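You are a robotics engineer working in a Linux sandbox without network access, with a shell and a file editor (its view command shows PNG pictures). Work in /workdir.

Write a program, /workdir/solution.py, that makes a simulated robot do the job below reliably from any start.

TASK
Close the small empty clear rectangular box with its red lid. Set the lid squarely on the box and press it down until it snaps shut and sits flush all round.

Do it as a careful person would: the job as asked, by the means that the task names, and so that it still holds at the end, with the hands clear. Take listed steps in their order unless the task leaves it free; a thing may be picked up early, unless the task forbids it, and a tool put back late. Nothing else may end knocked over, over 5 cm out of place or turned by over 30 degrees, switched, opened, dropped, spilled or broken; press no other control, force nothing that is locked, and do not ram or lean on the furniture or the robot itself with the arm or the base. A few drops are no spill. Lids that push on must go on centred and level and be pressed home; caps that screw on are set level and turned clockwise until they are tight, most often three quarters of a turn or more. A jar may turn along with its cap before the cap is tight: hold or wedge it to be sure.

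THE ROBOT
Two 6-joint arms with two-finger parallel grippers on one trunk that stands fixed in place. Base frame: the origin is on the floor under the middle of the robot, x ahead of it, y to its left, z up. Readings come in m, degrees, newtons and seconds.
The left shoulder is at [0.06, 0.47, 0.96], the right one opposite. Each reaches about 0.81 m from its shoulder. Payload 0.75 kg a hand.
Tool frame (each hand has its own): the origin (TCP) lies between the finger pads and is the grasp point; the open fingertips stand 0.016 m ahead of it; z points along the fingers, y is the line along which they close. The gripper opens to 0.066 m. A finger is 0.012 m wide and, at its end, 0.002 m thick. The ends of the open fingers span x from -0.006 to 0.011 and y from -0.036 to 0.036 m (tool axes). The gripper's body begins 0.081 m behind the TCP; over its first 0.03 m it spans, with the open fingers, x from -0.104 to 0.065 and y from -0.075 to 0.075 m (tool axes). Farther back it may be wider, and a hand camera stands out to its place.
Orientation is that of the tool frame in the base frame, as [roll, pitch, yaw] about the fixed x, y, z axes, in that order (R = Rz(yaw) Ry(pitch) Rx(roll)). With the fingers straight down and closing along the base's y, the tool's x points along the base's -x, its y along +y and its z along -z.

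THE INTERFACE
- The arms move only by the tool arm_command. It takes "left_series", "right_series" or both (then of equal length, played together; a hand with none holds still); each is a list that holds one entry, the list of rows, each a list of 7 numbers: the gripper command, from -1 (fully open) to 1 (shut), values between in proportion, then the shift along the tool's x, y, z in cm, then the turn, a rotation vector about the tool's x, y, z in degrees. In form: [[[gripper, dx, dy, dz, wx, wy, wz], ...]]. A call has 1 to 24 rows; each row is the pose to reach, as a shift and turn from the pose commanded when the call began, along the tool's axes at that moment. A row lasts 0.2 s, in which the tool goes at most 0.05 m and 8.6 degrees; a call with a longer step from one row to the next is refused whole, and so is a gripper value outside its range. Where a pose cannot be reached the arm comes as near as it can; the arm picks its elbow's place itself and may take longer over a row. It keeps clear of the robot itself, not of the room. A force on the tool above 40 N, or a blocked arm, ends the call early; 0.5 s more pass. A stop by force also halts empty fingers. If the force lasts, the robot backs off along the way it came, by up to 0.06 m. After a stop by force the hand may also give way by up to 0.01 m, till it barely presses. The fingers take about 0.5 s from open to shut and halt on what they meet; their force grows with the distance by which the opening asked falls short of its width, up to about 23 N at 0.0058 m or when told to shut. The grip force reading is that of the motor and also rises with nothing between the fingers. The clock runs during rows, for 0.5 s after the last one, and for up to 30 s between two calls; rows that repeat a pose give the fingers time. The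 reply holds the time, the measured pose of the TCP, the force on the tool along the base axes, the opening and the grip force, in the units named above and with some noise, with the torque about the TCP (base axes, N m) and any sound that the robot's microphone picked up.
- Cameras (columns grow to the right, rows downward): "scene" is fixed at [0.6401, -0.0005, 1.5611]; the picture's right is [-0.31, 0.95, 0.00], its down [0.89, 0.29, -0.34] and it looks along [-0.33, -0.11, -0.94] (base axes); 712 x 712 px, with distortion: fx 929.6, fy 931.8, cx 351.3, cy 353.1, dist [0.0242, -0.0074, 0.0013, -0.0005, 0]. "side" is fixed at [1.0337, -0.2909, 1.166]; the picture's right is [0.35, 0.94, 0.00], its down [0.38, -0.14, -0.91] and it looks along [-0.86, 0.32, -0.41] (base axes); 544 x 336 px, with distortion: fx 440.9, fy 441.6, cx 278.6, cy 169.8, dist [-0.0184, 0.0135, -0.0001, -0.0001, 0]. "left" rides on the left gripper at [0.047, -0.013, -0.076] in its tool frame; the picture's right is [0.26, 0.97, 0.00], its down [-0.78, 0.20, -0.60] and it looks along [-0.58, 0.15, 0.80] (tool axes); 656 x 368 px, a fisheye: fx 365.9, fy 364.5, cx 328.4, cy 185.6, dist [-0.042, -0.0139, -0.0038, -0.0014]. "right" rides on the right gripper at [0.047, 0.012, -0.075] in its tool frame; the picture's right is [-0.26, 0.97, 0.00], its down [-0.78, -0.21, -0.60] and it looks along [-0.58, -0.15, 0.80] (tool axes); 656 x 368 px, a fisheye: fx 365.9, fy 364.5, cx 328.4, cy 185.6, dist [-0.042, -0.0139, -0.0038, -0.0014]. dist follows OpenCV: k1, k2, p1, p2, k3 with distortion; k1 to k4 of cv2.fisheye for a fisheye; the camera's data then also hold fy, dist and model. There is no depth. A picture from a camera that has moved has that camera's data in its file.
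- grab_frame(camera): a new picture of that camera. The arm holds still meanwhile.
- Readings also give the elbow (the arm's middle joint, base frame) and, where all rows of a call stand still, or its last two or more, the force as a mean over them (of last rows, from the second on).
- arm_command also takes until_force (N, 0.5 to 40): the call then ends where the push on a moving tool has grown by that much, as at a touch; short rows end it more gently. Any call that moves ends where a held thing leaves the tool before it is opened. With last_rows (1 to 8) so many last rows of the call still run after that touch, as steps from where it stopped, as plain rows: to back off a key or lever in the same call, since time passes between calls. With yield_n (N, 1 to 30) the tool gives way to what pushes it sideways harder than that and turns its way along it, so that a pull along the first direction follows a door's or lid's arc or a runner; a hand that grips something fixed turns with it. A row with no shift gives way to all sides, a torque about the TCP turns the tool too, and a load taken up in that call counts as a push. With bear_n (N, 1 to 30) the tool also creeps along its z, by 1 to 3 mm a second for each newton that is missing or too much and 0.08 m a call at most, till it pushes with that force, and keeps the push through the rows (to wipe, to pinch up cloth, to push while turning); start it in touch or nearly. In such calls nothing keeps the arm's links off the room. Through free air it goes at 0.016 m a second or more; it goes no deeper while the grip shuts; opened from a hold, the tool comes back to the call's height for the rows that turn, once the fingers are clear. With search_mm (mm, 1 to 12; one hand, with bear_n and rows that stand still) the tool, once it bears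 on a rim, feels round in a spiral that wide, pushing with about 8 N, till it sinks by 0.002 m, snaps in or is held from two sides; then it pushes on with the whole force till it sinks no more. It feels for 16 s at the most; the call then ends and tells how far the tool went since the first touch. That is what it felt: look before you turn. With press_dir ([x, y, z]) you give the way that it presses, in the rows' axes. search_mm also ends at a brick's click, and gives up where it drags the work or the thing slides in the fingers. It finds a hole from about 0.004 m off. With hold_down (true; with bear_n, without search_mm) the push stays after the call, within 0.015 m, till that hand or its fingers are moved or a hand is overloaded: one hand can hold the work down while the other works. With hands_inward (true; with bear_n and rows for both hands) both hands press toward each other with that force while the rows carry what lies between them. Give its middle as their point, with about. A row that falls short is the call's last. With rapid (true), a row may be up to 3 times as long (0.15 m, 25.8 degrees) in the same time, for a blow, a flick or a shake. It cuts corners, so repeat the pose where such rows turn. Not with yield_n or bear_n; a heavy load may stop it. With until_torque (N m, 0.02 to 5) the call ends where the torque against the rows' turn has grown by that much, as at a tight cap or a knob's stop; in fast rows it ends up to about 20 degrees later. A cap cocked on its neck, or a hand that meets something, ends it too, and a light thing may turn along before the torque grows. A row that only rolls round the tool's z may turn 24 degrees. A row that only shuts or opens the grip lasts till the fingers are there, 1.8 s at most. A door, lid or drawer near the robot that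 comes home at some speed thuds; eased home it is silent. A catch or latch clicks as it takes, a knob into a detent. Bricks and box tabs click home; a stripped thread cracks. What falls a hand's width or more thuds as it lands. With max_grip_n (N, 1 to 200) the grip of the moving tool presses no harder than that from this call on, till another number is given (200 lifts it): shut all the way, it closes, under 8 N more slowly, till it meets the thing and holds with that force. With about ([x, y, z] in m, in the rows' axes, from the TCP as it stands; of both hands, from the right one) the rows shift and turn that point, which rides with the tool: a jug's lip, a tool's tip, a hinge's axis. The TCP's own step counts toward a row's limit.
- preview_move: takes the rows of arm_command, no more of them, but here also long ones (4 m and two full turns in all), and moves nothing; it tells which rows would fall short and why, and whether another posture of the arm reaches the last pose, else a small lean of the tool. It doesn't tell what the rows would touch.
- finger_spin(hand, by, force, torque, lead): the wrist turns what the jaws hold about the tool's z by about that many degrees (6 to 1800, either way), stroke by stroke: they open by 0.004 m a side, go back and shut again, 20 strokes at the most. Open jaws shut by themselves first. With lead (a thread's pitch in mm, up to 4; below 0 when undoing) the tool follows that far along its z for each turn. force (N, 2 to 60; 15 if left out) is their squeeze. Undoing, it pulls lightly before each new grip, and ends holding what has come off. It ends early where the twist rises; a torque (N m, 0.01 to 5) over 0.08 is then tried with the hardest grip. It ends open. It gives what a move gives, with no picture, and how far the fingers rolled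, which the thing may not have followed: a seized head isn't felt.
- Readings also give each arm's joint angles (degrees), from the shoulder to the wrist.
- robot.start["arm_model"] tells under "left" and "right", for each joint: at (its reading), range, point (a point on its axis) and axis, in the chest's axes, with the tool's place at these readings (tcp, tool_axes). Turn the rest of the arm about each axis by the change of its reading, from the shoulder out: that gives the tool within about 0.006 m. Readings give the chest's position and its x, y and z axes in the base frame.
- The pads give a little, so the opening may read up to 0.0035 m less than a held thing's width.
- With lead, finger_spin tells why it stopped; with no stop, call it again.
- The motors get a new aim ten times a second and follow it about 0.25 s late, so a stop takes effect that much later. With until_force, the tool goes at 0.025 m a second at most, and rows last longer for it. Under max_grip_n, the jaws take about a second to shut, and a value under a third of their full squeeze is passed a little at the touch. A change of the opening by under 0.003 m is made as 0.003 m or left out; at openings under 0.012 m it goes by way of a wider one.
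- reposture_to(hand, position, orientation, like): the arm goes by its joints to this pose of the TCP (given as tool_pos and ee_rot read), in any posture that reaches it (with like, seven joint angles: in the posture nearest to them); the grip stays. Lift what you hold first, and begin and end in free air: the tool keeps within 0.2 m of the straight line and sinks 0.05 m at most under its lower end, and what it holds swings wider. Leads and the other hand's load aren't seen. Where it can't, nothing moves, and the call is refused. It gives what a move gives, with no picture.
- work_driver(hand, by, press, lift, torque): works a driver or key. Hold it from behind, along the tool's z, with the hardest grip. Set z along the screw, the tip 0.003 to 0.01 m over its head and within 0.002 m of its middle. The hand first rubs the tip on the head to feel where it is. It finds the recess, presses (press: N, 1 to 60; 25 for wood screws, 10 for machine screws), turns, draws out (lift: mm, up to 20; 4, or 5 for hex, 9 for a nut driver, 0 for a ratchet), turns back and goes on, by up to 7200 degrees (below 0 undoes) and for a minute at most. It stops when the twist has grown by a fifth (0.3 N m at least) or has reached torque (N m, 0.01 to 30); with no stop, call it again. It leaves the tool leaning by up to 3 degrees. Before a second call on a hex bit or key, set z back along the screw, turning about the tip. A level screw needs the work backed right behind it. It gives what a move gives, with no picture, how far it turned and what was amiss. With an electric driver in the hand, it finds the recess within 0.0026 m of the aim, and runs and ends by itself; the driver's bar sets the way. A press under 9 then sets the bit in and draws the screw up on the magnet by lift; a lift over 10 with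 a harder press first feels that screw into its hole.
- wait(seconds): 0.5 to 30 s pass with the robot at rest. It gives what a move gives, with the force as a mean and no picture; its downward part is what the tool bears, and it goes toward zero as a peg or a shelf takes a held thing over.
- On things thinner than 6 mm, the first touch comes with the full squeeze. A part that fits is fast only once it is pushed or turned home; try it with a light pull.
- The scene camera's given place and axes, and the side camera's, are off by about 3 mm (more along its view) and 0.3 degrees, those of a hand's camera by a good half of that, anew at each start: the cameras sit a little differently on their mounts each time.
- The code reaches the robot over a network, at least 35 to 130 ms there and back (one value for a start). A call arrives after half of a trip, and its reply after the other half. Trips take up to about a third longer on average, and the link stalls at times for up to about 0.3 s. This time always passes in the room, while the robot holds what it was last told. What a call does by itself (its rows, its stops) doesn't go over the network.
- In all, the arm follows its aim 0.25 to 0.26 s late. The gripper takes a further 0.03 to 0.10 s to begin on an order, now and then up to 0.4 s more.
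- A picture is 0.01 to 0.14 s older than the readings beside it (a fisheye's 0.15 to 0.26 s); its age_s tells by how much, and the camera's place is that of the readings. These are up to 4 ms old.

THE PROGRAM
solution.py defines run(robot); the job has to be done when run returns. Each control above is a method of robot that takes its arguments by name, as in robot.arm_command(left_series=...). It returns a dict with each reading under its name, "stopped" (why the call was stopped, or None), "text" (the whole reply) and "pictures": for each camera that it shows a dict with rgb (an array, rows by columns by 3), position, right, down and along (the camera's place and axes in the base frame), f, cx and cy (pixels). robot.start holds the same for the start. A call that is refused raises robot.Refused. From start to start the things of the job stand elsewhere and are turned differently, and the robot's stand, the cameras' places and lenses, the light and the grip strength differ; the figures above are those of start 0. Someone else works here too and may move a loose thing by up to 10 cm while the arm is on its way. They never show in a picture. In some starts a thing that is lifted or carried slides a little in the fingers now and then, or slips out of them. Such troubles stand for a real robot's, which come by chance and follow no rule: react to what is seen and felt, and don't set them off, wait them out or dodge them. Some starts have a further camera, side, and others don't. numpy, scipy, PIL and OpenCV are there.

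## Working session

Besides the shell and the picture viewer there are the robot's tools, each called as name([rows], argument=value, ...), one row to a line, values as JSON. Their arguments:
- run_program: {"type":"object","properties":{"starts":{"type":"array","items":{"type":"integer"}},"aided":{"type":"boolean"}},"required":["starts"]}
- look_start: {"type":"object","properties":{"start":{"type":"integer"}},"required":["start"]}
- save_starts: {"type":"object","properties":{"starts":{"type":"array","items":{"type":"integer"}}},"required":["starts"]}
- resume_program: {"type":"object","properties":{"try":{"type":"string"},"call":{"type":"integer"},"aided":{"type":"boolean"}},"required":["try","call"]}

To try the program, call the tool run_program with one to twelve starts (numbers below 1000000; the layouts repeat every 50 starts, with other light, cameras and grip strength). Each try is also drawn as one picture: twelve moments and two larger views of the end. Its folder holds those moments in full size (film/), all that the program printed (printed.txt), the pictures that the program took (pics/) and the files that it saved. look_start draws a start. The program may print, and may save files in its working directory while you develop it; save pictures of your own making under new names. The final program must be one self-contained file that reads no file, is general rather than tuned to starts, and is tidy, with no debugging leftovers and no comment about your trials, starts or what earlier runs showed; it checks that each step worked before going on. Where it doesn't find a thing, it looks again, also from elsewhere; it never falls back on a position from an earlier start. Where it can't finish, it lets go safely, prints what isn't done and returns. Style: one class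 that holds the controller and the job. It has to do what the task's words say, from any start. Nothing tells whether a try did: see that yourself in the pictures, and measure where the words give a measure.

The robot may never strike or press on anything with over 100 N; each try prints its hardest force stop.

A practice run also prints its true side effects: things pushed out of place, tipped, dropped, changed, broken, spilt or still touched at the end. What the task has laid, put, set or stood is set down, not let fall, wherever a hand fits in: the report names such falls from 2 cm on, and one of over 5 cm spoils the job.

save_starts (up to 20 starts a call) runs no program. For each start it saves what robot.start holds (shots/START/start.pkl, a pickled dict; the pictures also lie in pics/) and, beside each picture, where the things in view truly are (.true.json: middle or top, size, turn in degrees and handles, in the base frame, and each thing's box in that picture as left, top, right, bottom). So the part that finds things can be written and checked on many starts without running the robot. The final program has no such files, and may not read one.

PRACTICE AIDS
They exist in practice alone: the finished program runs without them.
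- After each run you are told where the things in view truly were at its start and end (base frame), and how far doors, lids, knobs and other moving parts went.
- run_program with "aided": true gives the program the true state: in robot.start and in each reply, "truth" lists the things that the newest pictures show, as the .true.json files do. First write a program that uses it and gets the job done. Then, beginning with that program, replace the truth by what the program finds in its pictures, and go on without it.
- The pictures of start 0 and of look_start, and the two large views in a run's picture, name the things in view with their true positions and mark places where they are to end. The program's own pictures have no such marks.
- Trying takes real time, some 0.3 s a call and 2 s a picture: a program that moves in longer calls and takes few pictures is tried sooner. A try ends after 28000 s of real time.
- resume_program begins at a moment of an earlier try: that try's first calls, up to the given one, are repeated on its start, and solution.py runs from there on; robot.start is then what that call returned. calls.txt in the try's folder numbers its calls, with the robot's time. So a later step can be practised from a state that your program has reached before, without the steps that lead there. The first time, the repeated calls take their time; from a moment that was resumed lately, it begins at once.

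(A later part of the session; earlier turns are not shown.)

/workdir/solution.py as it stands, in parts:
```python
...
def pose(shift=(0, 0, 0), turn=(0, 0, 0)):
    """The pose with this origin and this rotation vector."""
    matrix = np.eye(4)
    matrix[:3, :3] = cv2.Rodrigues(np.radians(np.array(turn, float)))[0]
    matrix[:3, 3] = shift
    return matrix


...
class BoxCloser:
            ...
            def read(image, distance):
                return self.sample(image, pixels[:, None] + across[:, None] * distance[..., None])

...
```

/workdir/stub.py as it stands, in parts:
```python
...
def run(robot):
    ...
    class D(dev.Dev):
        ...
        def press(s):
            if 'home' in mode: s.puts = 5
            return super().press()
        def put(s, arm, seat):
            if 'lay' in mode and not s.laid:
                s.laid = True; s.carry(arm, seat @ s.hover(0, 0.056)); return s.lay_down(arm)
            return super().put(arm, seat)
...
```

```bash
cd /workdir && sed -n 760,1085p core.py; cat sum.sh slidelog.sh; cat dev.py | head -120
```

```text
        return (self.box - lid)[2, 3] < 0.016 and tilt(lid) < 8

    def sight_lid(self, arm, lid, wide=False):
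        """Look at the lid from a hand, and correct that hand by it. Returns the lid's pose."""
        shifts = itertools.product((0, -0.03, 0.03), repeat=2) if wide else [(0, 0)]
        seen = self.fit_lid(self.look(arm.name), [lid @ pose((x, y, 0)) for x, y in shifts], 40 if wide else 25)
        error = between(seen.pose, lid)
        allowance = min(1 + 0.5 * self.troubles, 2) if wide else 0.6
        if seen.share < 0.35 or norm(error[:3]) > 30 * allowance or norm(error[3:]) > 14 * allowance:
            raise RuntimeError("the lid is not where it was")
        if wide and not (self.holder or self.placed):
            lid = self.revise(lid, seen.pose)
        self.calibrate(arm, lid @ inv(seen.pose) @ self.tool(arm))
        return lid

    def revise(self, lid, seen):
        """From afar, heights and leans are judged poorly: they may differ only so much from what a hand sees."""
        gap, limits = between(lid, seen)[2:5], np.array([5, 4, 4])
        excess = gap - np.clip(gap, -limits, limits)
        if self.lies_flat(lid) and tilt(seen) < 10:
            rise, excess[1:] = excess[0] / 1000, 0
            self.table, self.spot, self.box = self.table + rise, raised(self.spot, rise), raised(self.box, rise)
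        return moved(lid, [0, 0, *excess, 0])

    def sight_held(self, arm):
        """Measure how the lid lies in the fingers; returns the picture."""
        view, tool = self.look(arm.name), self.tool(arm)
        seen = self.fit_lid(view, [tool @ arm.held], 5, (1.5, 1.5))
        if seen.share < 0.55:
            pivots = [pose(self.TIP_FRONT, (0, -sag, 0)) @ pose(-self.TIP_FRONT) for sag in (0, -4, 4, 8, 14, 20)]
            slid = self.fit_lid(view, [tool @ pivot @ arm.held for pivot in pivots], 15, (4, 4))
            seen = slid if slid.share > seen.share + 0.1 else seen
        if not self.holds_tab(arm) or seen.share < 0.25:
            raise RuntimeError("the lid is not firmly in the fingers")
        arm.held = inv(tool) @ seen.pose
        return view

    def sight_carried(self, arm):
        """Correct a hand by where the scene camera sees the lid that it holds."""
        view, lid = self.look("scene"), self.tool(arm) @ arm.held
        shifts = itertools.product((0, -0.03, 0.03), repeat=2)
        seen = self.fit_lid(view, [lid @ pose((x, y, 0)) for x, y in shifts], 25, (15, 15, 4, 1, 1, 4))
        if seen.share > 0.35 and np.all(abs(between(lid, seen.pose)[2:5]) < (25, 6, 6)):
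            self.correct(arm, lid, seen)

    def sight_box(self, arm, seat, wide=False):
        """Look at the rim and correct the hand by it. Returns the seat, or None."""
        if arm is self.holder:  # The lid hides all that is ahead of the fingertips.
            view = self.sight_held(arm)
            ahead = self.TIP_REAR + list(itertools.product((0, -0.1), np.linspace(-0.12, 0.12, 13), [0]))
            view.clear &= ~self.region(view, apply(self.tool(arm), ahead), 1)
        else:
            view = self.look(arm.name)
        view.least = 0.23
        shifts = itertools.product((0, -0.009, 0.009), (0, -0.009, 0.009), (0, -0.014, 0.014)) if wide else [(0, 0, 0)]
        fits = [self.fit_box(view, seat @ pose(shift), (8, 2.5) if wide else (4, 1)) for shift in shifts]

        def score(fit):  # The walls and the bottom have edges too, but at odd heights and angles.
            return fit.share - max(0, tilt(fit.pose) - 2.5) / 25 - max(0, abs(fit.pose - seat)[2, 3] - 0.018) / 0.1

        seen = max(fits, key=score)
        if score(seen) < (0.55 if self.box_stayed else 0.72 if wide else 0.65):
            return None
        seat = levelled(seen.pose, seat[2, 3])
        self.calibrate(arm, seat @ inv(seen.pose) @ self.tool(arm))
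        return seat

    # ---- The job ----

    def take(self, arm, lid, pitch, depth, push):
        """Close in on a tab by sight, feel forward for the skirt and pinch the tab."""
        grasp = self.grasp(pitch, depth)

        def station(back, up):
            return lid @ pose((-back, 0, up)) @ grasp

        self.travel(arm, station(pitch / 750, 0.07))
        lid = self.sight_lid(arm, lid, wide=True)
        arm.setbacks.append(station(0, 0))
        self.settle(arm, station(0.015, 0.025), 4, 15)
        self.sight_lid(arm, lid)
        for allowance in (2, 2.5, 3.5):
            self.set_grip(arm, self.AJAR)
            self.settle(arm, station(0.011, 0.006), 2)
            self.sight_lid(arm, lid)
            self.settle(arm, station(0.007, 0.0035), 1.2, 4, tries=3)
            self.move(arm, station(0.002 - push, 0.003), 3)
            self.move(arm, station(-push, 0), 3)
            self.set_grip(arm, self.SHUT)
            arm.held = inv(grasp)
            with suppress(RuntimeError):
                self.sight_held(arm)
                short = 1000 * apply(grasp - inv(arm.held), self.TIP_FRONT)
                if short[0] < allowance and short[2] > -allowance - 1000 * max(depth, 0):
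                    arm.setbacks.pop()
                    self.holder, self.hitches = arm, 0
                    return
                lid = self.tool(arm) @ arm.held
            push += 0.001
        raise RuntimeError("the fingers get too little of the tab")

    def worth_a_pull(self, cost):
        return self.pulls < 3 and cost > 15 + 20 * self.pulls and norm((self.box[:3, 3] - self.MIDDLE)[:2]) > 0.09

    def pull_box(self):
        """With shut fingers inside it, draw the box toward where both hands reach well."""
        middle = apply(inv(self.box), self.MIDDLE)[:2]
        axis = abs(middle).argmax()
        pull = self.box[:3, axis] * np.sign(middle[axis]) * (self.RIM[axis] / 2 + max(0.02, abs(middle[axis]) - 0.14))
        arm, tool = self.plan_touch(self.box[:3, 3], pull, 0.018)
        seat, lookout = self.box, levelled(tool @ self.DOWN) @ pose((-0.05, 0, 0.085), (0, -10, 0)) @ self.DOWN
        self.travel(arm, self.drawn_in(arm, lookout, 0.565))
        for first in (True, False):
            seen = self.sight_box(arm, seat, wide=first)
            if seen is not None:
                tool, seat = seen @ inv(seat) @ tool, seen
            elif not self.box_stayed:
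                self.park(arm)
                self.check_box()
                raise RuntimeError("the rim was not seen below the hand")
            if first:
                self.move(arm, self.drawn_in(arm, raised(lookout, -0.005), 0.565), learn=True)
        self.pulls += 1
        self.set_grip(arm, self.SHUT)
        self.settle(arm, raised(tool, 0.05), 6, 15)
        self.settle(arm, tool, 5)
        self.move(arm, pose(pull) @ tool, 6)
        self.move(arm, pose(pull - 0.025 * unit(pull)) @ tool, 6)
        self.move(arm, raised(self.tool(arm), 0.06), 10)
        self.park(arm)
        self.check_box()

    def pick(self):
        cost, arm, lid, pitch = self.plan_pick()
        if self.lies_flat(self.lid) and self.worth_a_pull(cost):
            self.pull_box()
        elif cost == np.inf:
            raise RuntimeError("no hand can bring the lid to the box")
        else:
            self.take(arm, lid, pitch, self.grasp_depth(lid, pitch), 0.003 if self.lies_flat(lid) else 0.002)
            self.move(arm, raised(self.tool(arm), 0.015), 5, learn=True)

    def carry(self, arm, goal):
        """Bring the lid to a pose by way of the carrying height, with looks at the hold on the way."""
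        start = self.lifted(arm, inv(arm.held), self.tool(arm) @ arm.held)
        step = between(start, goal)
        count = int(max(norm(step[:3]) / 130, norm(step[3:]) / 50)) + 1
        for part in np.linspace(0, 1, count + 1):
            self.move(arm, moved(start, step * part), 15, arm.held)
            self.sight_held(arm)
        self.sight_carried(arm)
        self.settle(arm, goal, 3, about=arm.held)

    def hand_over(self, giver, meeting, taker, pitch):
        self.carry(giver, meeting)
        self.take(taker, self.tool(giver) @ giver.held @ self.ABOUT_FACE, pitch, 0.001, 0.0015)
        self.let_go(giver)
        self.park(giver)

    def let_go(self, arm):
        """Open the fingers and draw them back from under the lid's skirt."""
        arm.held = None
        if self.holder is arm:
            self.holder = None
        self.set_grip(arm, self.OPEN)
        tool = self.tool(arm)
        self.move(arm, pose(0.02 * unit(tool[:3, 0] * [1, 1, 0]) + [0, 0, 0.015]) @ tool, 8)

    def lay_down(self, arm):
        lid, place = self.tool(arm) @ arm.held, self.free_place(arm)
        for goal in (*(self.lifted(arm, inv(arm.held), end) for end in (lid, place)), raised(place, 0.002)):
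            self.move(arm, goal, 10, arm.held)
        self.let_go(arm)

    def find_box_again(self, arm, pull=False):
        """Look for the box with the lid held out of the way; if asked, the free hand draws it nearer first."""
        self.move(arm, self.aloft(arm, self.tool(arm)), 15)
        self.swing(arm, 28)
        try:
            if pull:
                self.pull_box()
            else:
                self.check_box()
        finally:
            self.park_arms()
            self.swing(arm, -28)

    def put(self, arm, seat):
        """Line the lid up over the box, hook its held end over the rim, lower its far end and let go.

        The fingertips reach in under the skirt, so they have to pass the rim from behind.
        """
        end = pose((-self.LID[0] / 2, 0, 0))

        def settle(ahead, height, tolerance, stride):
            self.settle(arm, seat @ self.hover(ahead, height) @ end, tolerance, stride, arm.held @ end, 3)

        lead = 0.0012 * (tilt(arm.held) - 152)  # The more upright the hand, the more of the rim the tab hides.
        self.carry(arm, seat @ self.hover(lead - 0.012, 0.056))
        for first in (True, False):
            seen = self.sight_box(arm, seat, wide=first)
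            if seen is not None:
                seat = self.box = seen
            elif not self.box_stayed:
                self.find_box_again(arm)
                raise RuntimeError("the rim was not seen below the lid")
            if first:
                settle(lead, 0.04, 3, 10)
        settle(-0.008, 0.023, 2, 6)
        settle(-0.008, 0.007, 2.5, 4)
        self.placed, self.box_stayed, self.way_in = True, False, seat[:3, 0]
        self.puts += 1
        for ahead, lean in ((0.003, self.LEAN), (0.007, 5), (0.009, -2)):  # Pushing on keeps the hook against the rim.
            self.move(arm, seat @ self.hover(ahead, 0.002, lean) @ end, 4, arm.held @ end)
        # A far end that has come down on the rim slips into place with a waggle.
        self.send(arm, [arm.aim @ pose(turn=(0, 0, angle)) for angle in (1.5, 3, 3, 0, -3, -3, -1, 0, 0)])
        self.let_go(arm)

    def deliver(self, arm):
        self.sight_held(arm)
        cost, goal, taker, pitch = self.plan(arm, inv(arm.held), self.tool(arm) @ arm.held)
        if self.worth_a_pull(cost - 5):
            self.find_box_again(arm, pull=True)
        elif cost == np.inf:
            self.lay_down(arm)
        else:
            arm.setbacks.append(goal @ inv(arm.held))
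            if taker:
                self.hand_over(arm, goal, taker, pitch)
            else:
                self.put(arm, goal)
            arm.setbacks.pop()

    def way_back(self, tolerance=0.025):
        """The way from the covered box to where it stood, if the hands have moved it from there; else no way."""
        way = (self.stand - self.lid)[:3, 3] * [1, 1, 0]
        return way * (self.placed and (self.pulls > 0 or self.puts > 2) and norm(way) > tolerance)

    def press(self):
        """Press on the middle of the lid, harder step by step, until it snaps."""
        self.lid = self.box = levelled(self.lid, self.box[2, 3])
        back = self.way_back()
        self.slides += self.snapped
        arm, tool = self.plan_touch(apply(self.lid, (0, 0, self.LID_FLOOR)), back)
        self.travel(arm, pose((*(-0.18 * tool[:2, 2] - 0.05 * unit(tool[:2, 2])), 0.09)) @ tool)
        before = self.tool(arm)
        self.sight_lid(arm, self.lid, wide=True)
        self.placed = False
        if norm(between(before, self.tool(arm))[3:5]) > 9 + self.troubles / 2:  # More lean than a hand has.
            raise RuntimeError("the lid lies askew on the box")
        arm.grip = self.SHUT
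        self.settle(arm, raised(tool, 0.025), 5, 15)
        self.settle(arm, raised(tool, 0.008), 2, tries=2)
        lean = np.zeros(6)
        for depth in np.arange(0.002, 0.07, 0.004):
            aim = moved(raised(tool, -depth), lean)
            self.move(arm, aim)
            if self.snapped or self.bearing(arm) > 35:
                break
            lean[:2] = 0.7 * between(self.tool(arm), aim)[:2]  # The loaded arm bends outward and would drag the box.
        if self.snapped and back.any():  # Slide the box back to where it stood.
            self.move(arm, raised(tool, -0.014), 6)
            tool = self.drawn_in(arm, pose(back + 0.012 * unit(back)) @ tool, 0.58)  # The arm trails its aim.
            self.move(arm, raised(tool, -0.014), 4)
        self.move(arm, raised(tool, 0.03), 10)
        if not self.snapped:
            arm.setbacks.append(tool)
            raise RuntimeError("the lid does not snap")

    def recover(self, for_good=False):
        """Free the hands after a trouble. A hand that still has the lid keeps it for another try or two."""
        for arm in self.arms:
            arm.lag = self.LAG.copy()
        if self.holder and (self.placed or not self.holds_tab(self.holder)):
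            self.holder = None
        for arm in self.free_arms():
            with suppress(RuntimeError):
                if arm.held is not None or 0.0015 < self.reading[arm.name + "_finger_gap"] < 0.064:
                    self.let_go(arm)
            with suppress(RuntimeError):
                self.park(arm)
        self.hitches += 1
        if self.holder and (for_good or self.hitches > 3):
            with suppress(RuntimeError):
                self.lay_down(self.holder)
                self.park_arms()

    def work(self):
        """Do the next step. Returns whether the box is shut and the hands are clear."""
        if self.holder:
            self.deliver(self.holder)
            return False
        self.survey()
        if self.snapped and (self.slides > 2 or not self.way_back().any()):
            return True
        if self.placed:
            self.press()
        else:
            self.pick()
        return False

    def run(self):
        for _ in range(40):
            try:
                if self.work():
                    print("The box is shut." if self.placed else "The lid snapped, but is not seen to sit flush.")
                    if self.way_back(0.045).any():
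                        print("Not done: the box is not back where it stood.")
                    return
            except (RuntimeError, ValueError) as trouble:
                print("Trouble:", trouble)
                self.troubles += 1
                if self.troubles > 10:
                    break
                self.recover()
        self.recover(for_good=True)
        print("Not done: the lid", "is not seen to sit flush." if self.snapped else "has not snapped onto the box.")


def run(robot):
    BoxCloser(robot).run()
#!/bin/bash
for r in "$@"; do echo $r T$(grep -c Trouble $r/printed.txt) S$(grep -c 'heard.*snap' $r/printed.txt) "$(grep -E '^The box|^Not done|^The lid|CRASH' $r/printed.txt)" $(grep -E 'BOXFIT' $r/printed.txt | awk '{printf "%s ",$5}') "$(grep -oE 'lid \[[^]]*\] [-0-9.]+ t[0-9]+' $r/printed.txt | tail -1)"; done
#!/bin/bash
./sum.sh "$@"
for r in "$@"; do echo "-- $r"; grep -vE '^\s*$' $r/printed.txt | grep -E 'CHECK|Trouble|Not done' | cut -c1-100; grep -vE '^\s*$' $r/printed.txt | awk '/heard: snap/,0' | grep -E ' err |== press' | sed -E 's/ q \[.*lag \[[^]]*\]//; s/ lid \[.*//; s/err \[[^]]*\]//' | uniq -f2 | head -14 | cut -c1-90; done
from core import *
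import core, pickle, time, traceback
np.set_printoptions(precision=4,suppress=True,linewidth=200)
r1=lambda a:np.round(a,1)
def desc(T): return f"{np.round(T[:3,3],4)} rpy {r1(Rotation.from_matrix(T[:3,:3]).as_euler('xyz',degrees=True))}"
class Proxy:
    def __init__(s,robot): s._r=robot; s.n=0; s.truth=robot.start.get('truth')
    def __getattr__(s,k):
        a=getattr(s._r,k)
        if not callable(a) or k=='Refused': return a
        def f(**kw):
            s.n+=1; r=a(**kw)
            if r.get('truth'): s.truth=r['truth']
            for l in r['text'].split('\n'):
                if k=='arm_command' and not l.startswith(('stops so far','time_s','left_','right_','chest','left joints','right joints')) and l.strip(): print('   !!',s.n,l)
            return r
        return f
class Dev(BoxCloser):
    def __init__(s,robot): s.rec=[]; s.boxfits=[]; super().__init__(Proxy(robot))
    def tr(s):
        o=''
        for t in s.robot.truth or []:
            if t['name'] in ('lid','sample box'): o+=f" {t['name'][-3:]} {t['centre']} {t['yaw']} t{t['tilt']}"
        return o
    def look(s,cam):
        s.cam=cam; v=super().look(cam); v.name=cam; v.n=s.robot.n
        s.rec.append(dict(n=v.n,fits=[],clear=np.packbits(v.clear),gap=s.reading.get(cam+'_finger_gap'),tools={a.name:s.tool(a) for a in s.arms},read={a.name:s.read_pose(a) for a in s.arms},cam=cam,pose=v.pose,box=s.box,lid=s.lid,truth=s.robot.truth,held={a.name:s.tool(a)@a.held for a in s.arms if a.held is not None},stage=[f.name for f in traceback.extract_stack()[-4:-1]]))
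        pickle.dump(s.rec,open('rec.pkl','wb')); return v
    def fit_lid(s,view,guesses,*a,**k):
        f=super().fit_lid(view,guesses,*a,**k); s.rec[-1]['fits'].append((guesses,a,f.pose,f.share)); pickle.dump(s.rec,open('rec.pkl','wb'))
        print(f'  [{view.n}] lid {view.name} share {f.share:.2f}',desc(f.pose),'d',r1(between(guesses[0],f.pose)),s.tr()); return f
    def find_box(s,view):
        b=super().find_box(view); print('  box',None if b is None else desc(b)); return b
    def follow(s,arm,postures,learn=False):
        try: super().follow(arm,postures,learn)
        finally:
            e=between(s.forward(arm,postures[-1])[0],s.read_pose(arm))
            print(f'    {s.robot.n} {arm.name[0]} err',r1(e),'q',np.round(s.joints(arm)),'F',s.reading[arm.name+'_wrist_force'],'gap',s.reading[arm.name+'_finger_gap'],'lag',np.round(arm.lag[:,:3].T.ravel(),2),s.tr() if not learn else '')
    def calibrate(s,arm,tool):
        super().calibrate(arm,tool); print('     cal',arm.name,r1(arm.offsets),'rest',r1(between(np.eye(4),arm.bias)))
    def plan_pick(s):
        t=time.time(); r=super().plan_pick(); print('  plan',round(r[0],1),*((r[1].name,desc(r[2]),r[3]) if r[1] else ()),round(time.time()-t,1),'s'); return r
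    def fit(s,view,guess,outline,edges,*a):
        f=super().fit(view,guess,outline,edges,*a)
        if edges==s.bead_edges and s.cam!='scene': s.boxfits.append(f)
        return f
    def fit_box(s,view,guess,slack,*a):
        f=super().fit_box(view,guess,slack,*a)
        if traceback.extract_stack()[-2].name=='pull_box': print('  PULLFIT',round(f.share,2),r1(between(guess,f.pose)))
        return f
    def check_box(s):
        b=s.box; super().check_box(); print('  CHECK',r1(1000*(s.box-b)[:3,3]),s.box_stayed,s.tr())
    def sight_box(s,arm,seat,wide=False):
        s.boxfits=[]; r=super().sight_box(arm,seat,wide)
        if arm.held is None:
            f=max(s.boxfits,key=lambda f:f.share); print('  PULLFIT',wide,r is not None,round(f.share,2),r1(between(seat,f.pose)),None if r is None else r1(between(seat,r)),s.tr()); return r
        s.rec[-1].update(seat=seat,tool=s.tool(arm),lidheld=s.tool(arm)@arm.held,wide=wide); pickle.dump(s.rec,open('rec.pkl','wb'))
        if s.boxfits:
            f=max(s.boxfits,key=lambda f:f.share); rel=inv(f.pose)@s.tool(arm)@arm.held
            t={t['name']:t for t in s.robot.truth or []}; tr=''
            if 'lid' in t and 'sample box' in t:
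                R=levelled(f.pose,0)[:3,:3]; tr=f"true {r1(1000*R.T@(np.array(t['lid']['centre'])-t['sample box']['centre']-[0,0,0.0305]))} yaw {(t['lid']['yaw']-t['sample box']['yaw']+90)%180-90} tilt {t['lid']['tilt']}"
            print('  BOXFIT',arm.name,'wide' if wide else 'near',f'share {f.share:.2f} d',r1(between(seat,f.pose)),'rel',r1(between(np.eye(4),rel)),tr)
        return r
    def sight_held(s,arm):
        try: return super().sight_held(arm)
        finally:
            g=inv(arm.held); print('  held: tip front',r1(1000*apply(g,s.TIP_FRONT)),'rot',r1(between(s.DOWN,g)[3:]),'gap',s.reading[arm.name+'_finger_gap'])
for name in ('survey','pick','take','carry','hand_over','let_go','put','press','recover','lay_down','find_box_again','deliver','pull_box','take_aside'):
    if hasattr(BoxCloser,name):
        def w(name):
            def f(s,*a,**k):
                print('==',name,'call',s.robot.n,'t',s.reading['time_s'],*[x.name if isinstance(x,SimpleNamespace) else desc(x) if isinstance(x,np.ndarray) and x.shape==(4,4) else x for x in a]); return getattr(BoxCloser,name)(s,*a,**k)
            return f
        setattr(Dev,name,w(name))
```

```bash
cd /workdir && cp stub.py solution.py && echo "nolid nobox home" > mode.txt && ls runs | tail -15
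```

```text
083_start591
084_start691
085_start464
086_start464
087_start41
088_start1114
088_start464
088_start591
088_start691
089_start1114
089_start1141
089_start1191
089_start1214
089_start1264
089_start541
```

run_program(starts=[805], aided=true)

```text
start 805: the program ran to its end; ended at 154 s after 85 calls; force stops 0; side effects: none; picture: runs/090_start805/film.png
truly, at the start (base frame, m): sample box middle [0.396, -0.027, 0.75], turned -31.0 degrees; lid middle [0.495, -0.141, 0.738], turned -135.0 degrees
truly, at the end (base frame, m): sample box middle [0.407, -0.028, 0.75], turned -30.0 degrees; storage box middle [0.458, 0.451, 0.788], turned -129.0 degrees; cord lock middle [0.414, 0.732, 0.73], turned -53.0 degrees; plastic dish middle [0.364, 0.759, 0.739], turned -135.0 degrees; burred cord lock middle [0.387, 0.755, 0.73], turned -87.0 degrees; cord lock middle [0.42, 0.748, 0.73], turned -173.0 degrees; cord lock middle [0.421, 0.764, 0.73], turned 5.0 degrees; cord lock without plunger middle [0.363, 0.777, 0.73], turned -95.0 degrees; black cord lock plunger middle [0.32, 0.779, 0.73], slid to -0.0 (shut 0.0, open 0.003); cord lock middle [0.324, 0.785, 0.73], turned -125.0 degrees
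truly, parts that move: black cord lock plunger slides from 0 (shut) to 3 (open) mm: -0 at the start, -0 to -0 on the way, -0 at the end; kitchen scale tare button slides from 0 (shut) to 2 (open) mm: -0 at the start, -0 to -0 on the way, -0 at the end
```

```bash
cd /workdir && ./slidelog.sh runs/090_start805; grep -vE '^\s*$' runs/090_start805/printed.txt | grep -E '^==|CHECK|Trouble' | cut -c1-200
```

```text
runs/090_start805 T0 S1 The box is shut. 0.98 0.93 lid [0.407, -0.028, 0.779] 150.0 t0
-- runs/090_start805
    74 r   box [0.407, -0.027, 0.75] -30.0 t0
    75 r   box [0.407, -0.028, 0.75] -30.0 t0
== survey call 0 t 0.0
== SCOUT find_lid [ 0.4921 -0.1581  0.7333] rpy [ 0.   0.  40.8]  box [0.396, -0.027, 0.75] -31.0 t0
== SCOUT find_box [ 0.393  -0.0428  0.7802] rpy [  0.    0.  146.3]  box [0.396, -0.027, 0.75] -31.0 t0
== pick call 17 t 35.6
== take call 17 t 35.6 right [ 0.4921 -0.1581  0.7333] rpy [ 0.   0.  40.8] 18 0.0 0.003
== deliver call 32 t 56.6 right
== put call 33 t 56.6 right [ 0.393  -0.0428  0.7744] rpy [  0.    0.  -33.7]
== carry call 33 t 56.6 right [ 0.3918 -0.042   0.8452] rpy [  0.  -10.  -33.7]
== let_go call 53 t 89.6 right
== survey call 55 t 93.4
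== SCOUT find_lid [ 0.4025 -0.0447  0.7748] rpy [  0.    0.  147.5]  box [0.404, -0.03, 0.75] -30.0 t0
== press call 65 t 115.0
== survey call 75 t 132.9
== SCOUT find_lid [ 0.4058 -0.0419  0.7736] rpy [  0.    0.  147.9]  box [0.407, -0.028, 0.75] -30.0 t0
```

View /workdir/runs/090_start805/film.png

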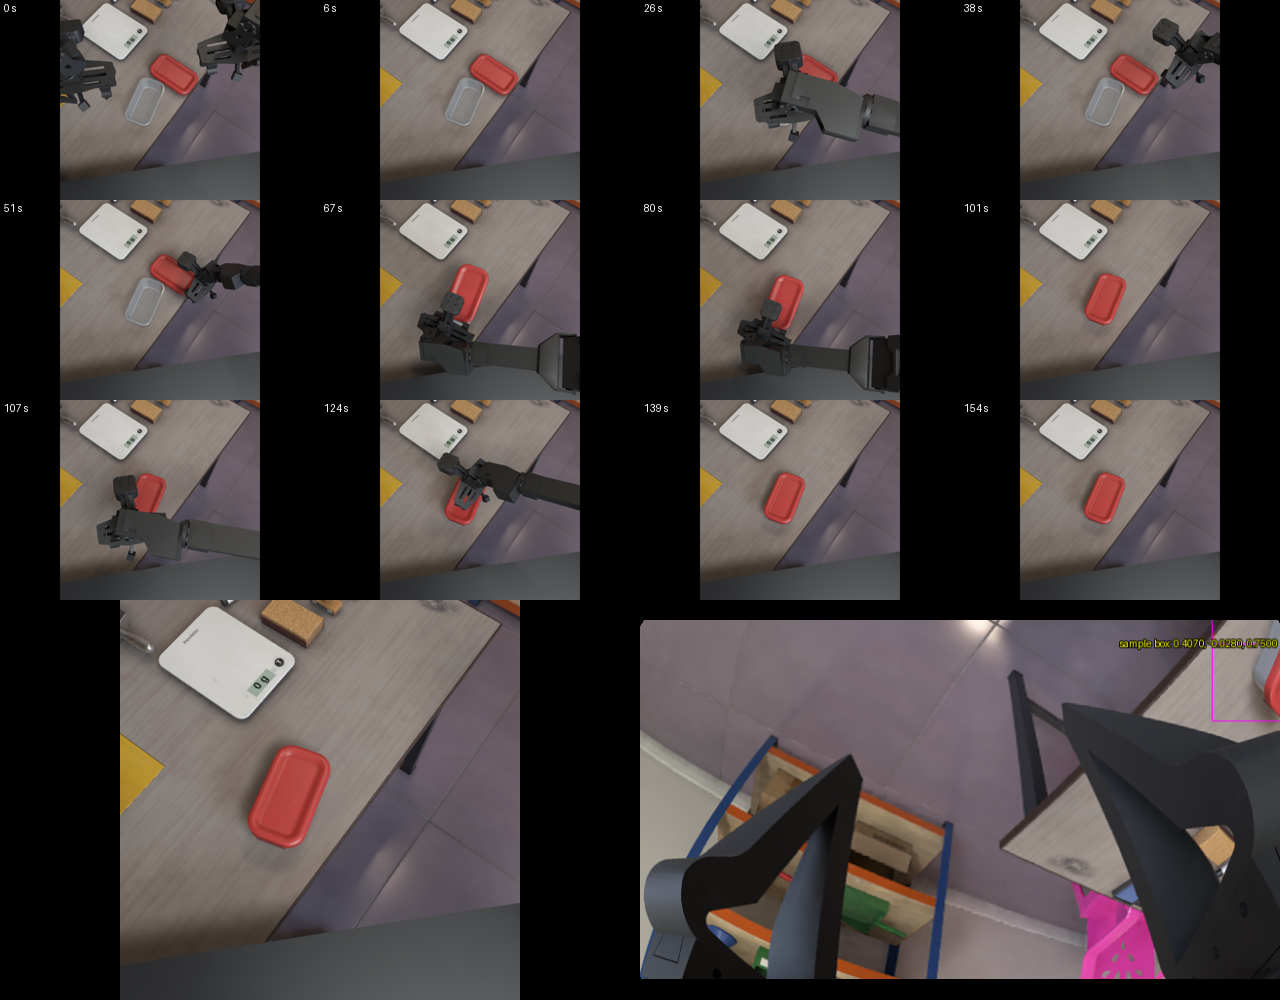

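```bash
cd /workdir && python3 - <<'E'
s=open('stub.py').read()
s=s.replace("""            if 'home' in mode: s.puts = 5
""","""            if 'home' in mode: s.puts = 5
            if 'side' in mode and not s.laid:
                s.laid = True; s.puts = 5; y = s.box[:3,1]; y = y*dev.np.sign(y@(s.MIDDLE-s.box[:3,3]))
                s.stand = dev.pose(0.09*y) @ s.box; print('== STAND', s.stand[:3,3])
""")
open('stub.py','w').write(s)
E
cp stub.py solution.py; echo "side" > mode.txt
```

```text
(no output)
```

run_program(starts=[805,314,322,341], aided=true)

```text
start 805: the program ran to its end; ended at 219 s after 123 calls; force stops 0; side effects: sample box was pushed out of place; picture: runs/091_start805/film.png
truly, at the start (base frame, m): sample box middle [0.396, -0.027, 0.75], turned -31.0 degrees; lid middle [0.495, -0.141, 0.738], turned -135.0 degrees
truly, at the end (base frame, m): sample box middle [0.439, 0.04, 0.75], turned -30.0 degrees; storage box middle [0.458, 0.451, 0.788], turned -129.0 degrees; plastic dish middle [0.364, 0.759, 0.739], turned -135.0 degrees; cord lock without plunger middle [0.363, 0.777, 0.73], turned -95.0 degrees; cord lock middle [0.348, 0.79, 0.73], turned 15.0 degrees
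truly, parts that move: black cord lock plunger slides from 0 (shut) to 3 (open) mm: -0 at the start, -0 to -0 on the way, -0 at the end; kitchen scale tare button slides from 0 (shut) to 2 (open) mm: -0 at the start, -0 to -0 on the way, -0 at the end

start 314: the program ran to its end; ended at 174 s after 97 calls; force stops 0; side effects: sample box was pushed out of place; picture: runs/091_start314/film.png
truly, at the start (base frame, m): sample box middle [0.336, 0.082, 0.75], turned -12.0 degrees; lid middle [0.35, -0.1, 0.738], turned -180.0 degrees; kitchen scale tare button middle [0.559, -0.17, 0.739], slid to -0.0 (shut 0.0, open 0.002)
truly, at the end (base frame, m): sample box middle [0.415, -0.057, 0.75], turned 0.0 degrees; rubber stamp middle [0.575, -0.345, 0.759], turned -180.0 degrees; ink pad middle [0.605, -0.445, 0.728], turned -90.0 degrees; sanding block middle [0.6, -0.265, 0.735], turned -178.0 degrees
truly, parts that move: kitchen scale tare button slides from 0 (shut) to 2 (open) mm: -0 at the start, -0 to -0 on the way, -0 at the end

start 322: the program ran to its end; ended at 149 s after 87 calls; force stops 0; side effects: sample box was pushed out of place; picture: runs/091_start322/film.png
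truly, at the start (base frame, m): sample box middle [0.415, 0.105, 0.75], turned 164.0 degrees; lid middle [0.53, -0.106, 0.738], turned -135.0 degrees; storage box middle [0.494, 0.486, 0.788], turned -129.0 degrees; kitchen scale tare button middle [0.728, -0.008, 0.739], slid to -0.0 (shut 0.0, open 0.002)
truly, at the end (base frame, m): sample box middle [0.406, 0.011, 0.75], turned 165.0 degrees; storage box middle [0.494, 0.486, 0.788], turned -129.0 degrees
truly, parts that move: kitchen scale tare button slides from 0 (shut) to 2 (open) mm: -0 at the start, -0 to -0 on the way, -0 at the end

start 341: the program ran to its end; ended at 198 s after 105 calls; force stops 0; side effects: none; picture: runs/091_start341/film.png
truly, at the start (base frame, m): sample box middle [0.588, 0.098, 0.75], turned -134.0 degrees; storage box middle [0.494, 0.416, 0.788], turned -129.0 degrees; lid middle [0.53, -0.177, 0.738], turned -135.0 degrees
truly, at the end (base frame, m): sample box middle [0.495, 0.105, 0.75], turned -123.0 degrees; storage box middle [0.494, 0.416, 0.788], turned -129.0 degrees; burred cord lock plunger middle [0.377, 0.667, 0.73], slid to -0.0 (shut 0.0, open 0.003); burred cord lock middle [0.373, 0.673, 0.73], turned -50.0 degrees; plastic dish middle [0.399, 0.724, 0.739], turned -135.0 degrees; black cord lock plunger middle [0.356, 0.744, 0.73], slid to -0.0 (shut 0.0, open 0.003); cord lock without plunger middle [0.399, 0.741, 0.73], turned -95.0 degrees; cord lock middle [0.36, 0.75, 0.73], turned -125.0 degrees
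truly, parts that move: burred cord lock plunger slides from 0 (shut) to 3 (open) mm: -0 at the start, -0 to -0 on the way, -0 at the end; black cord lock plunger slides from 0 (shut) to 3 (open) mm: -0 at the start, -0 to -0 on the way, -0 at the end; kitchen scale tare button slides from 0 (shut) to 2 (open) mm: -0 at the start, -0 to -0 on the way, -0 at the end
```

```bash
cd /workdir && ./slidelog.sh runs/091_*; for r in runs/091_*; do echo $r; grep -vE '^\s*$' $r/printed.txt | grep -E '^== (STAND|press|pull)|CHECK|Trouble' | cut -c1-200; done
```

```text
runs/091_start314 T1 S1 The box is shut. 0.96 0.93 lid [0.415, -0.057, 0.779] 180.0 t0
runs/091_start322 T0 S1 The box is shut. 0.87 0.92 lid [0.406, 0.011, 0.779] -15.0 t0
runs/091_start341 T1 S1 The box is shut. 0.95 0.86 lid [0.495, 0.105, 0.779] -123.0 t0
runs/091_start805 T2 S1 The box is shut. 0.93 0.88 0.90 0.93 lid [0.439, 0.04, 0.779] 150.0 t0
-- runs/091_start314
Trouble: something holds the left arm back
    90 l   box [0.438, 0.034, 0.75] -9.0 t0
    91 l   box [0.439, 0.034, 0.75] -9.0 t0
    93 l   box [0.415, -0.056, 0.75] 0.0 t0
    94 l   box [0.415, -0.057, 0.75] 0.0 t0
-- runs/091_start322
    80 l   box [0.427, 0.104, 0.75] 165.0 t0
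    81 l   box [0.431, 0.1, 0.75] 165.0 t0
    83 l   box [0.407, 0.011, 0.75] 165.0 t0
    84 l   box [0.406, 0.011, 0.75] 165.0 t0
-- runs/091_start341
  CHECK [80.7 49.4  0. ] False  box [0.668, 0.148, 0.75] -135.0 t0 lid [0.53, -0.177, 0.738] -135.0 
  CHECK [0. 0. 0.] True  box [0.668, 0.148, 0.75] -135.0 t0 lid [0.53, -0.177, 0.738] -135.0 t0
Trouble: the rim was not seen below the hand
  CHECK [-105.4  -84.3    0. ] False  box [0.563, 0.062, 0.75] -123.0 t0 lid [0.53, -0.177, 0.738] -
    98 l   box [0.569, 0.071, 0.75] -122.0 t0
    99 l   box [0.57, 0.07, 0.75] -122.0 t0
    101 l   box [0.495, 0.105, 0.75] -123.0 t0
-- runs/091_start805
Trouble: the lid lies askew on the box
Trouble: the lid is not where it was
    116 l   box [0.421, -0.032, 0.75] -26.0 t0
    117 l   box [0.423, -0.035, 0.75] -26.0 t0
    119 l   box [0.439, 0.04, 0.75] -30.0 t0
runs/091_start314
== pull_box call 3 t 7.0
Trouble: something holds the left arm back
== STAND [ 0.4125 -0.0536  0.7711]
== press call 78 t 135.3
runs/091_start322
== STAND [0.3831 0.0162 0.7711]
== press call 73 t 118.7
runs/091_start341
== pull_box call 3 t 6.2
  CHECK [80.7 49.4  0. ] False  box [0.668, 0.148, 0.75] -135.0 t0 lid [0.53, -0.177, 0.738] -135.0 t0
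== pull_box call 18 t 38.9
  CHECK [0. 0. 0.] True  box [0.668, 0.148, 0.75] -135.0 t0 lid [0.53, -0.177, 0.738] -135.0 t0
Trouble: the rim was not seen below the hand
== pull_box call 25 t 52.7
  CHECK [-105.4  -84.3    0. ] False  box [0.563, 0.062, 0.75] -123.0 t0 lid [0.53, -0.177, 0.738] -135.0 t0
== STAND [0.491  0.1094 0.7743]
== press call 86 t 159.7
runs/091_start805
== STAND [0.4337 0.0518 0.7723]
== press call 45 t 75.2
Trouble: the lid lies askew on the box
Trouble: the lid is not where it was
== press call 108 t 186.6
```

```bash
cd /workdir; cp final_c.py solution.py; echo normal > mode.txt; grep -vE '^\s*$' runs/091_start805/printed.txt | awk '/== put/,0' | sed -E 's/ q \[.*lag \[[^]]*\]//' | cut -c1-220 | head -90
```

```text
== put call 20 t 31.3 right [ 0.3922 -0.0274  0.7723] rpy [  0.    0.  -30.9]
== carry call 20 t 31.3 right [ 0.3911 -0.0267  0.843 ] rpy [  0.  -10.  -30.9]
    21 r err [-0.  -0.3  1.4  0.1 -0.2 -0. ]  box [0.396, -0.027, 0.75] -31.0 t0 lid [0.493, -0.14, 0.853] -134.0 t10
  [22] lid right share 0.90 [ 0.4929 -0.1411  0.8443] rpy [ -0.4 -10.4  45. ] d [ 0.3  0.4  0.4 -0.  -0.4 -0.4]  box [0.396, -0.027, 0.75] -31.0 t0 lid [0.493, -0.14, 0.853] -134.0 t10
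  held: tip front [-81.4   0.5  -5.6] rot [  0.6 -17.8   0.5] gap 0.0488
    23 r err [-0.2 -0.2 -1.1 -0.4 -0.1  0.3]  box [0.396, -0.027, 0.75] -31.0 t0 lid [0.44, -0.081, 0.854] -172.0 t12
  [24] lid right share 0.92 [ 0.441  -0.0839  0.8415] rpy [-0.3 -9.8  7.8] d [-0.5 -0.3 -0.3  0.1  0.3  0.3]  box [0.396, -0.027, 0.75] -31.0 t0 lid [0.44, -0.081, 0.854] -172.0 t12
  held: tip front [-80.8   1.   -5.9] rot [  0.4 -18.1   0.3] gap 0.0488
    25 r err [ 1.7 -1.4 -3.5 -0.7 -0.5  0.3]  box [0.396, -0.027, 0.75] -31.0 t0 lid [0.39, -0.025, 0.854] 148.0 t14
  [26] lid right share 0.82 [ 0.3929 -0.0274  0.8409] rpy [ -0.6 -10.9 -30.8] d [ 0.   0.1  0.2 -0.3  0.1 -0.3]  box [0.396, -0.027, 0.75] -31.0 t0 lid [0.39, -0.025, 0.854] 148.0 t14
  held: tip front [-80.8   0.7  -5.9] rot [  0.8 -18.    0.4] gap 0.0488
  [27] lid scene share 0.79 [ 0.3888 -0.0268  0.8494] rpy [ -0.8 -12.5 -31.7] d [-4.1  0.6  8.5 -1.  -1.3 -1. ]  box [0.396, -0.027, 0.75] -31.0 t0 lid [0.39, -0.025, 0.854] 148.0 t14
     cal right [ 1.7 -0.1 -1.3 -3.   1.1 -1.5] rest [ 2.5  4.6 -2.   0.5 -0.5 -0.2]
    28 r err [ 1.8 -0.6 -2.6 -0.6 -0.5 -0. ] 
  [29] lid right share 0.80 [ 0.3922 -0.0273  0.8412] rpy [ -0.1 -10.6 -30.9] d [-0.6 -0.1 -0.4  0.1  0.   0.1]  box [0.396, -0.027, 0.75] -31.0 t0 lid [0.394, -0.026, 0.845] 149.0 t13
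  held: tip front [-80.3   1.1  -5.8] rot [  0.6 -18.1   0.4] gap 0.0488
     cal right [ 2.4  0.5 -0.4 -5.1 -0.4  0.9] rest [ 4.1  1.6 -0.3  0.1 -0.9  0. ]
  BOXFIT right wide share 0.93 d [-4.5  1.4  6.4 -0.2  3.3  0.3] rel [ -0.4  -2.6  55.9   3.4 -15.5  -0.7] true [-2.2 -0.2 64.5] yaw 0.0 tilt 13
    30 r err [ 1.4  2.7  2.9  0.5 -0.5 -0. ] 
    31 r err [ 0.6  0.1 -0.3  0.  -0.2 -0. ] 
  [32] lid right share 0.82 [ 0.3985 -0.0312  0.8271] rpy [  0.3 -10.1 -30.3] d [ 0.4  0.2  0.1  0.2 -0.1  0.2]  box [0.396, -0.027, 0.75] -31.0 t0 lid [0.403, -0.03, 0.837] 150.0 t11
  held: tip front [-80.5   1.   -5.9] rot [  0.4 -18.1   0.2] gap 0.0488
     cal right [ 2.6  0.6 -0.3 -5.6 -0.4  1.2] rest [ 4.3  1.3 -0.1  0.2 -1.   0. ]
  BOXFIT right near share 0.88 d [-0.1  0.2 -0.5  0.1  0.5  0.1] rel [ 10.5   0.3  56.1   0.6 -11.1   0. ] true [ 7.6  0.9 56.5] yaw 1.0 tilt 11
    33 r err [-0.3 -3.5 -7.  -1.1  0.2  0.2] 
    34 r err [-0.5  1.7 -2.1 -0.   0.1  0.2] 
    35 r err [ 0.6  1.1  1.5  0.3 -0.   0.1] 
    36 r err [-0.2 -1.8 -1.4  0.1  0.1  0.1] 
    37 r err [ 1.1  0.8  0.6  0.2  0.  -0.4]  box [0.398, -0.027, 0.75] -31.0 t0 lid [0.398, -0.027, 0.792] 149.0 t5
    38 r err [ 1.7  3.3  6.3  0.6 -0.6 -0.2]  box [0.402, -0.027, 0.75] -31.0 t0 lid [0.403, -0.026, 0.791] 150.0 t2
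    39 r err [ 1.8  5.3  9.4  0.8 -1.   0.2]  box [0.403, -0.027, 0.75] -32.0 t0 lid [0.405, -0.025, 0.792] 150.0 t2
== let_go call 40 t 64.1 right
    42 r err [-0.7 -4.  -0.2 -0.5 -0.1 -0.1]  box [0.406, -0.024, 0.75] -29.0 t0 lid [0.404, -0.028, 0.786] 150.0 t9
== survey call 42 t 67.8
    43 r err [-1.6 -4.6 -0.7 -0.5  0.2 -0. ]  box [0.406, -0.024, 0.75] -29.0 t0 lid [0.404, -0.028, 0.786] 150.0 t9
    44 r err [-1.7  0.5  9.5  0.9 -2.  -0.4]  box [0.406, -0.024, 0.75] -29.0 t0
  [45] lid scene share 1.00 [ 0.4046 -0.0277  0.7745] rpy [ -9.7   0.8 149.5] d [ 2.6  0.3 -7.2  8.  -5.6 -0.4]  box [0.406, -0.024, 0.75] -29.0 t0
  [45] lid scene share 0.87 [ 0.4037 -0.0284  0.7754] rpy [ -0.1   0.1 149.7] d [ 1.7 -0.4 -6.4  0.1 -0.2 -0.3]  box [0.406, -0.024, 0.75] -29.0 t0
  [45] lid scene share 1.00 [ 0.4046 -0.0277  0.7745] rpy [ -9.8   0.8 149.5] d [-0.   0.   0.   0.1 -0.1 -0. ]  box [0.406, -0.024, 0.75] -29.0 t0
  [45] lid scene share 0.87 [ 0.4037 -0.0284  0.7754] rpy [ -0.1   0.1 149.7] d [-0.  -0.   0.   0.1 -0.2  0. ]  box [0.406, -0.024, 0.75] -29.0 t0
== STAND [0.4337 0.0518 0.7723]
== press call 45 t 75.2
    46 l err [-2.1  2.2 -0.4  0.2  0.2  0.2]  box [0.406, -0.024, 0.75] -29.0 t0 lid [0.404, -0.028, 0.786] 150.0 t9
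    47 l err [ 0.2 -0.4  1.3 -0.2 -0.2  0.2]  box [0.406, -0.024, 0.75] -29.0 t0 lid [0.404, -0.028, 0.786] 150.0 t9
  [48] lid left share 0.91 [ 0.4069 -0.0173  0.7681] rpy [-11.8  -2.5 150.1] d [ 3.2 11.2 -4.1 11.5 -3.7  0.2]  box [0.406, -0.024, 0.75] -29.0 t0 lid [0.404, -0.028, 0.786] 150.0 t9
     cal left [-2.9 -1.   4.2 10.5 -8.4 -6.8] rest [14.6  7.7 -0.2  4.4 -1.4  1. ]
Trouble: the lid lies askew on the box
== recover call 48 t 81.2
    49 l err [-0.5  1.7 -1.1  0.   0.   0. ]  box [0.406, -0.024, 0.75] -29.0 t0 lid [0.404, -0.028, 0.786] 150.0 t9
    50 l err [-1.   0.4  1.3 -1.2 -0.9  0.1]  box [0.406, -0.024, 0.75] -29.0 t0
== survey call 50 t 86.4
  [51] lid scene share 1.00 [ 0.4045 -0.0277  0.7745] rpy [ -9.6   1.1 149.5] d [ 2.5  0.3 -7.2  7.8 -5.7 -0.4]  box [0.406, -0.024, 0.75] -29.0 t0
  [51] lid scene share 0.88 [ 0.4037 -0.0284  0.7755] rpy [ -0.1   0.1 149.7] d [ 1.7 -0.4 -6.2  0.1 -0.2 -0.3]  box [0.406, -0.024, 0.75] -29.0 t0
  [51] lid scene share 1.00 [ 0.4046 -0.0277  0.7745] rpy [ -9.7   1.1 149.5] d [ 0.   0.   0.   0.1 -0.   0. ]  box [0.406, -0.024, 0.75] -29.0 t0
  [51] lid scene share 0.88 [ 0.4037 -0.0284  0.7755] rpy [ -0.1   0.1 149.7] d [ 0.  -0.  -0.   0.1 -0.2 -0. ]  box [0.406, -0.024, 0.75] -29.0 t0
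    52 r err [-1.   2.2 -2.8 -0.3 -0.2  0.1]  box [0.406, -0.024, 0.75] -29.0 t0 lid [0.404, -0.028, 0.786] 150.0 t9
  [53] lid right share 0.99 [ 0.3729 -0.0273  0.7673] rpy [ -7.7  -7.  149.1] d [-3.1  0.7 10.5 10.2  2.1 -1.3]  box [0.406, -0.024, 0.75] -29.0 t0 lid [0.404, -0.028, 0.786] 150.0 t9
  [53] lid right share 0.75 [ 0.374  -0.0271  0.7614] rpy [ -0.4  -0.5 148.5] d [-2.   0.9  4.7  0.6  0.2 -1.5]  box [0.406, -0.024, 0.75] -29.0 t0 lid [0.404, -0.028, 0.786] 150.0 t9
  [53] lid right share 0.99 [ 0.3729 -0.0273  0.7673] rpy [ -7.7  -7.  149.1] d [-0. -0.  0.  0.  0.  0.]  box [0.406, -0.024, 0.75] -29.0 t0 lid [0.404, -0.028, 0.786] 150.0 t9
  [53] lid right share 0.75 [ 0.374  -0.0271  0.7614] rpy [ -0.4  -0.5 148.5] d [-0.  -0.   0.   0.6  0.2  0. ]  box [0.406, -0.024, 0.75] -29.0 t0 lid [0.404, -0.028, 0.786] 150.0 t9
    54 r err [-1.1  0.1 -4.5 -0.5  0.2 -0. ]  box [0.406, -0.024, 0.75] -29.0 t0 lid [0.404, -0.028, 0.786] 150.0 t9
    55 r err [ 0.8  0.4 -3.6 -0.5 -0.  -0. ]  box [0.406, -0.024, 0.75] -29.0 t0 lid [0.404, -0.028, 0.786] 150.0 t9
  [56] lid right share 0.98 [ 0.3873 -0.0366  0.7635] rpy [ -7.4  -6.6 147.5] d [-0.7  1.4  6.7  9.8  1.8 -2.9]  box [0.406, -0.024, 0.75] -29.0 t0 lid [0.404, -0.028, 0.786] 150.0 t9
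  [56] lid right share 0.48 [ 0.3881 -0.0387  0.7659] rpy [ -0.4  -0.6 146.2] d [ 0.1 -0.7  9.1  0.7  0.3 -3.8]  box [0.406, -0.024, 0.75] -29.0 t0 lid [0.404, -0.028, 0.786] 150.0 t9
  [56] lid right share 0.98 [ 0.3873 -0.0366  0.7635] rpy [ -7.4  -6.6 147.5] d [-0. -0.  0.  0. -0. -0.]  box [0.406, -0.024, 0.75] -29.0 t0 lid [0.404, -0.028, 0.786] 150.0 t9
  [56] lid right share 0.49 [ 0.3881 -0.0387  0.7665] rpy [ -0.2  -0.2 145.9] d [-0.1 -0.1  0.7  0.3  0.  -0.3]  box [0.406, -0.024, 0.75] -29.0 t0 lid [0.404, -0.028, 0.786] 150.0 t9
    57 r err [ 1.3 -0.3 -6.5 -0.7  0.1 -0.1]  box [0.406, -0.024, 0.75] -29.0 t0 lid [0.404, -0.028, 0.786] 150.0 t9
    58 r err [-0.4 -1.3  2.6  0.6 -0.9 -0.2]  box [0.406, -0.024, 0.75] -29.0 t0
== SCOUT find_lid [ 0.3915 -0.0595  0.7758] rpy [  0.    0.  147.5]  box [0.406, -0.024, 0.75] -29.0 t0
  box None
== pick call 58 t 101.3
  plan 7.3 left [ 0.3915 -0.0595  0.7758] rpy [  0.    0.  -32.5] 26 0.6 s
== take call 58 t 101.3 left [ 0.3915 -0.0595  0.7758] rpy [  0.    0.  -32.5] 26 0.001 0.002
    59 l err [ 0.   1.5 -2.8  0.4 -0.1  0.1]  box [0.406, -0.024, 0.75] -29.0 t0 lid [0.404, -0.028, 0.786] 150.0 t9
    60 l err [-0.1 -1.6  0.2  0.2 -0.4 -0.1]  box [0.406, -0.024, 0.75] -29.0 t0 lid [0.404, -0.028, 0.786] 150.0 t9
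  [61] lid left share 1.00 [ 0.4137 -0.0174  0.7746] rpy [ 11.2   0.7 -28.8] d [22.1 42.1 -1.2  9.9 -5.1  3.6]  box [0.406, -0.024, 0.75] -29.0 t0 lid [0.404, -0.028, 0.786] 150.0 t9
Trouble: the lid is not where it was
== recover call 61 t 108.1
    62 l err [-0.1  1.8 -1.9  0.3 -0.4  0.2]  box [0.406, -0.024, 0.75] -29.0 t0 lid [0.404, -0.028, 0.786] 150.0 t9
    63 l err [-0.2 -0.   2.1 -1.1 -1.1  0.1]  box [0.406, -0.024, 0.75] -29.0 t0
== survey call 63 t 114.1
  [64] lid scene share 1.00 [ 0.4046 -0.0277  0.7745] rpy [ -9.7   1.  149.5] d [ 2.6  0.3 -7.3  7.9 -5.7 -0.4]  box [0.406, -0.024, 0.75] -29.0 t0
  [64] lid scene share 0.87 [ 0.4037 -0.0284  0.7753] rpy [ -0.1   0.1 149.7] d [ 1.7 -0.4 -6.5  0.1 -0.2 -0.3]  box [0.406, -0.024, 0.75] -29.0 t0
  [64] lid scene share 1.00 [ 0.4046 -0.0277  0.7745] rpy [ -9.8   0.9 149.5] d [0.  0.  0.  0.1 0.  0. ]  box [0.406, -0.024, 0.75] -29.0 t0
  [64] lid scene share 0.87 [ 0.4037 -0.0284  0.7753] rpy [ -0.1   0.1 149.7] d [-0.   0.   0.   0.1 -0.2 -0. ]  box [0.406, -0.024, 0.75] -29.0 t0
    65 r err [-0.1  1.6 -3.4 -0.3  0.   0.2]  box [0.406, -0.024, 0.75] -29.0 t0 lid [0.404, -0.028, 0.786] 150.0 t9
  [66] lid right share 1.00 [ 0.3732 -0.0269  0.767 ] rpy [ -7.9  -6.7 149.1] d [-2.8 -0.9 10.2 10.2  1.8 -1.4]  box [0.406, -0.024, 0.75] -29.0 t0 lid [0.404, -0.028, 0.786] 150.0 t9
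  [66] lid right share 0.76 [ 0.3741 -0.0268  0.7617] rpy [ -0.2  -0.2 148.4] d [-1.9 -0.8  4.9  0.3  0.1 -1.6]  box [0.406, -0.024, 0.75] -29.0 t0 lid [0.404, -0.028, 0.786] 150.0 t9
  [66] lid right share 1.00 [ 0.3732 -0.0269  0.767 ] rpy [ -7.9  -6.7 149.1] d [-0.  0.  0.  0.  0.  0.]  box [0.406, -0.024, 0.75] -29.0 t0 lid [0.404, -0.028, 0.786] 150.0 t9
  [66] lid right share 0.76 [ 0.3741 -0.0268  0.7617] rpy [ -0.2  -0.2 148.4] d [-0.  -0.   0.   0.3  0.1  0. ]  box [0.406, -0.024, 0.75] -29.0 t0 lid [0.404, -0.028, 0.786] 150.0 t9
```

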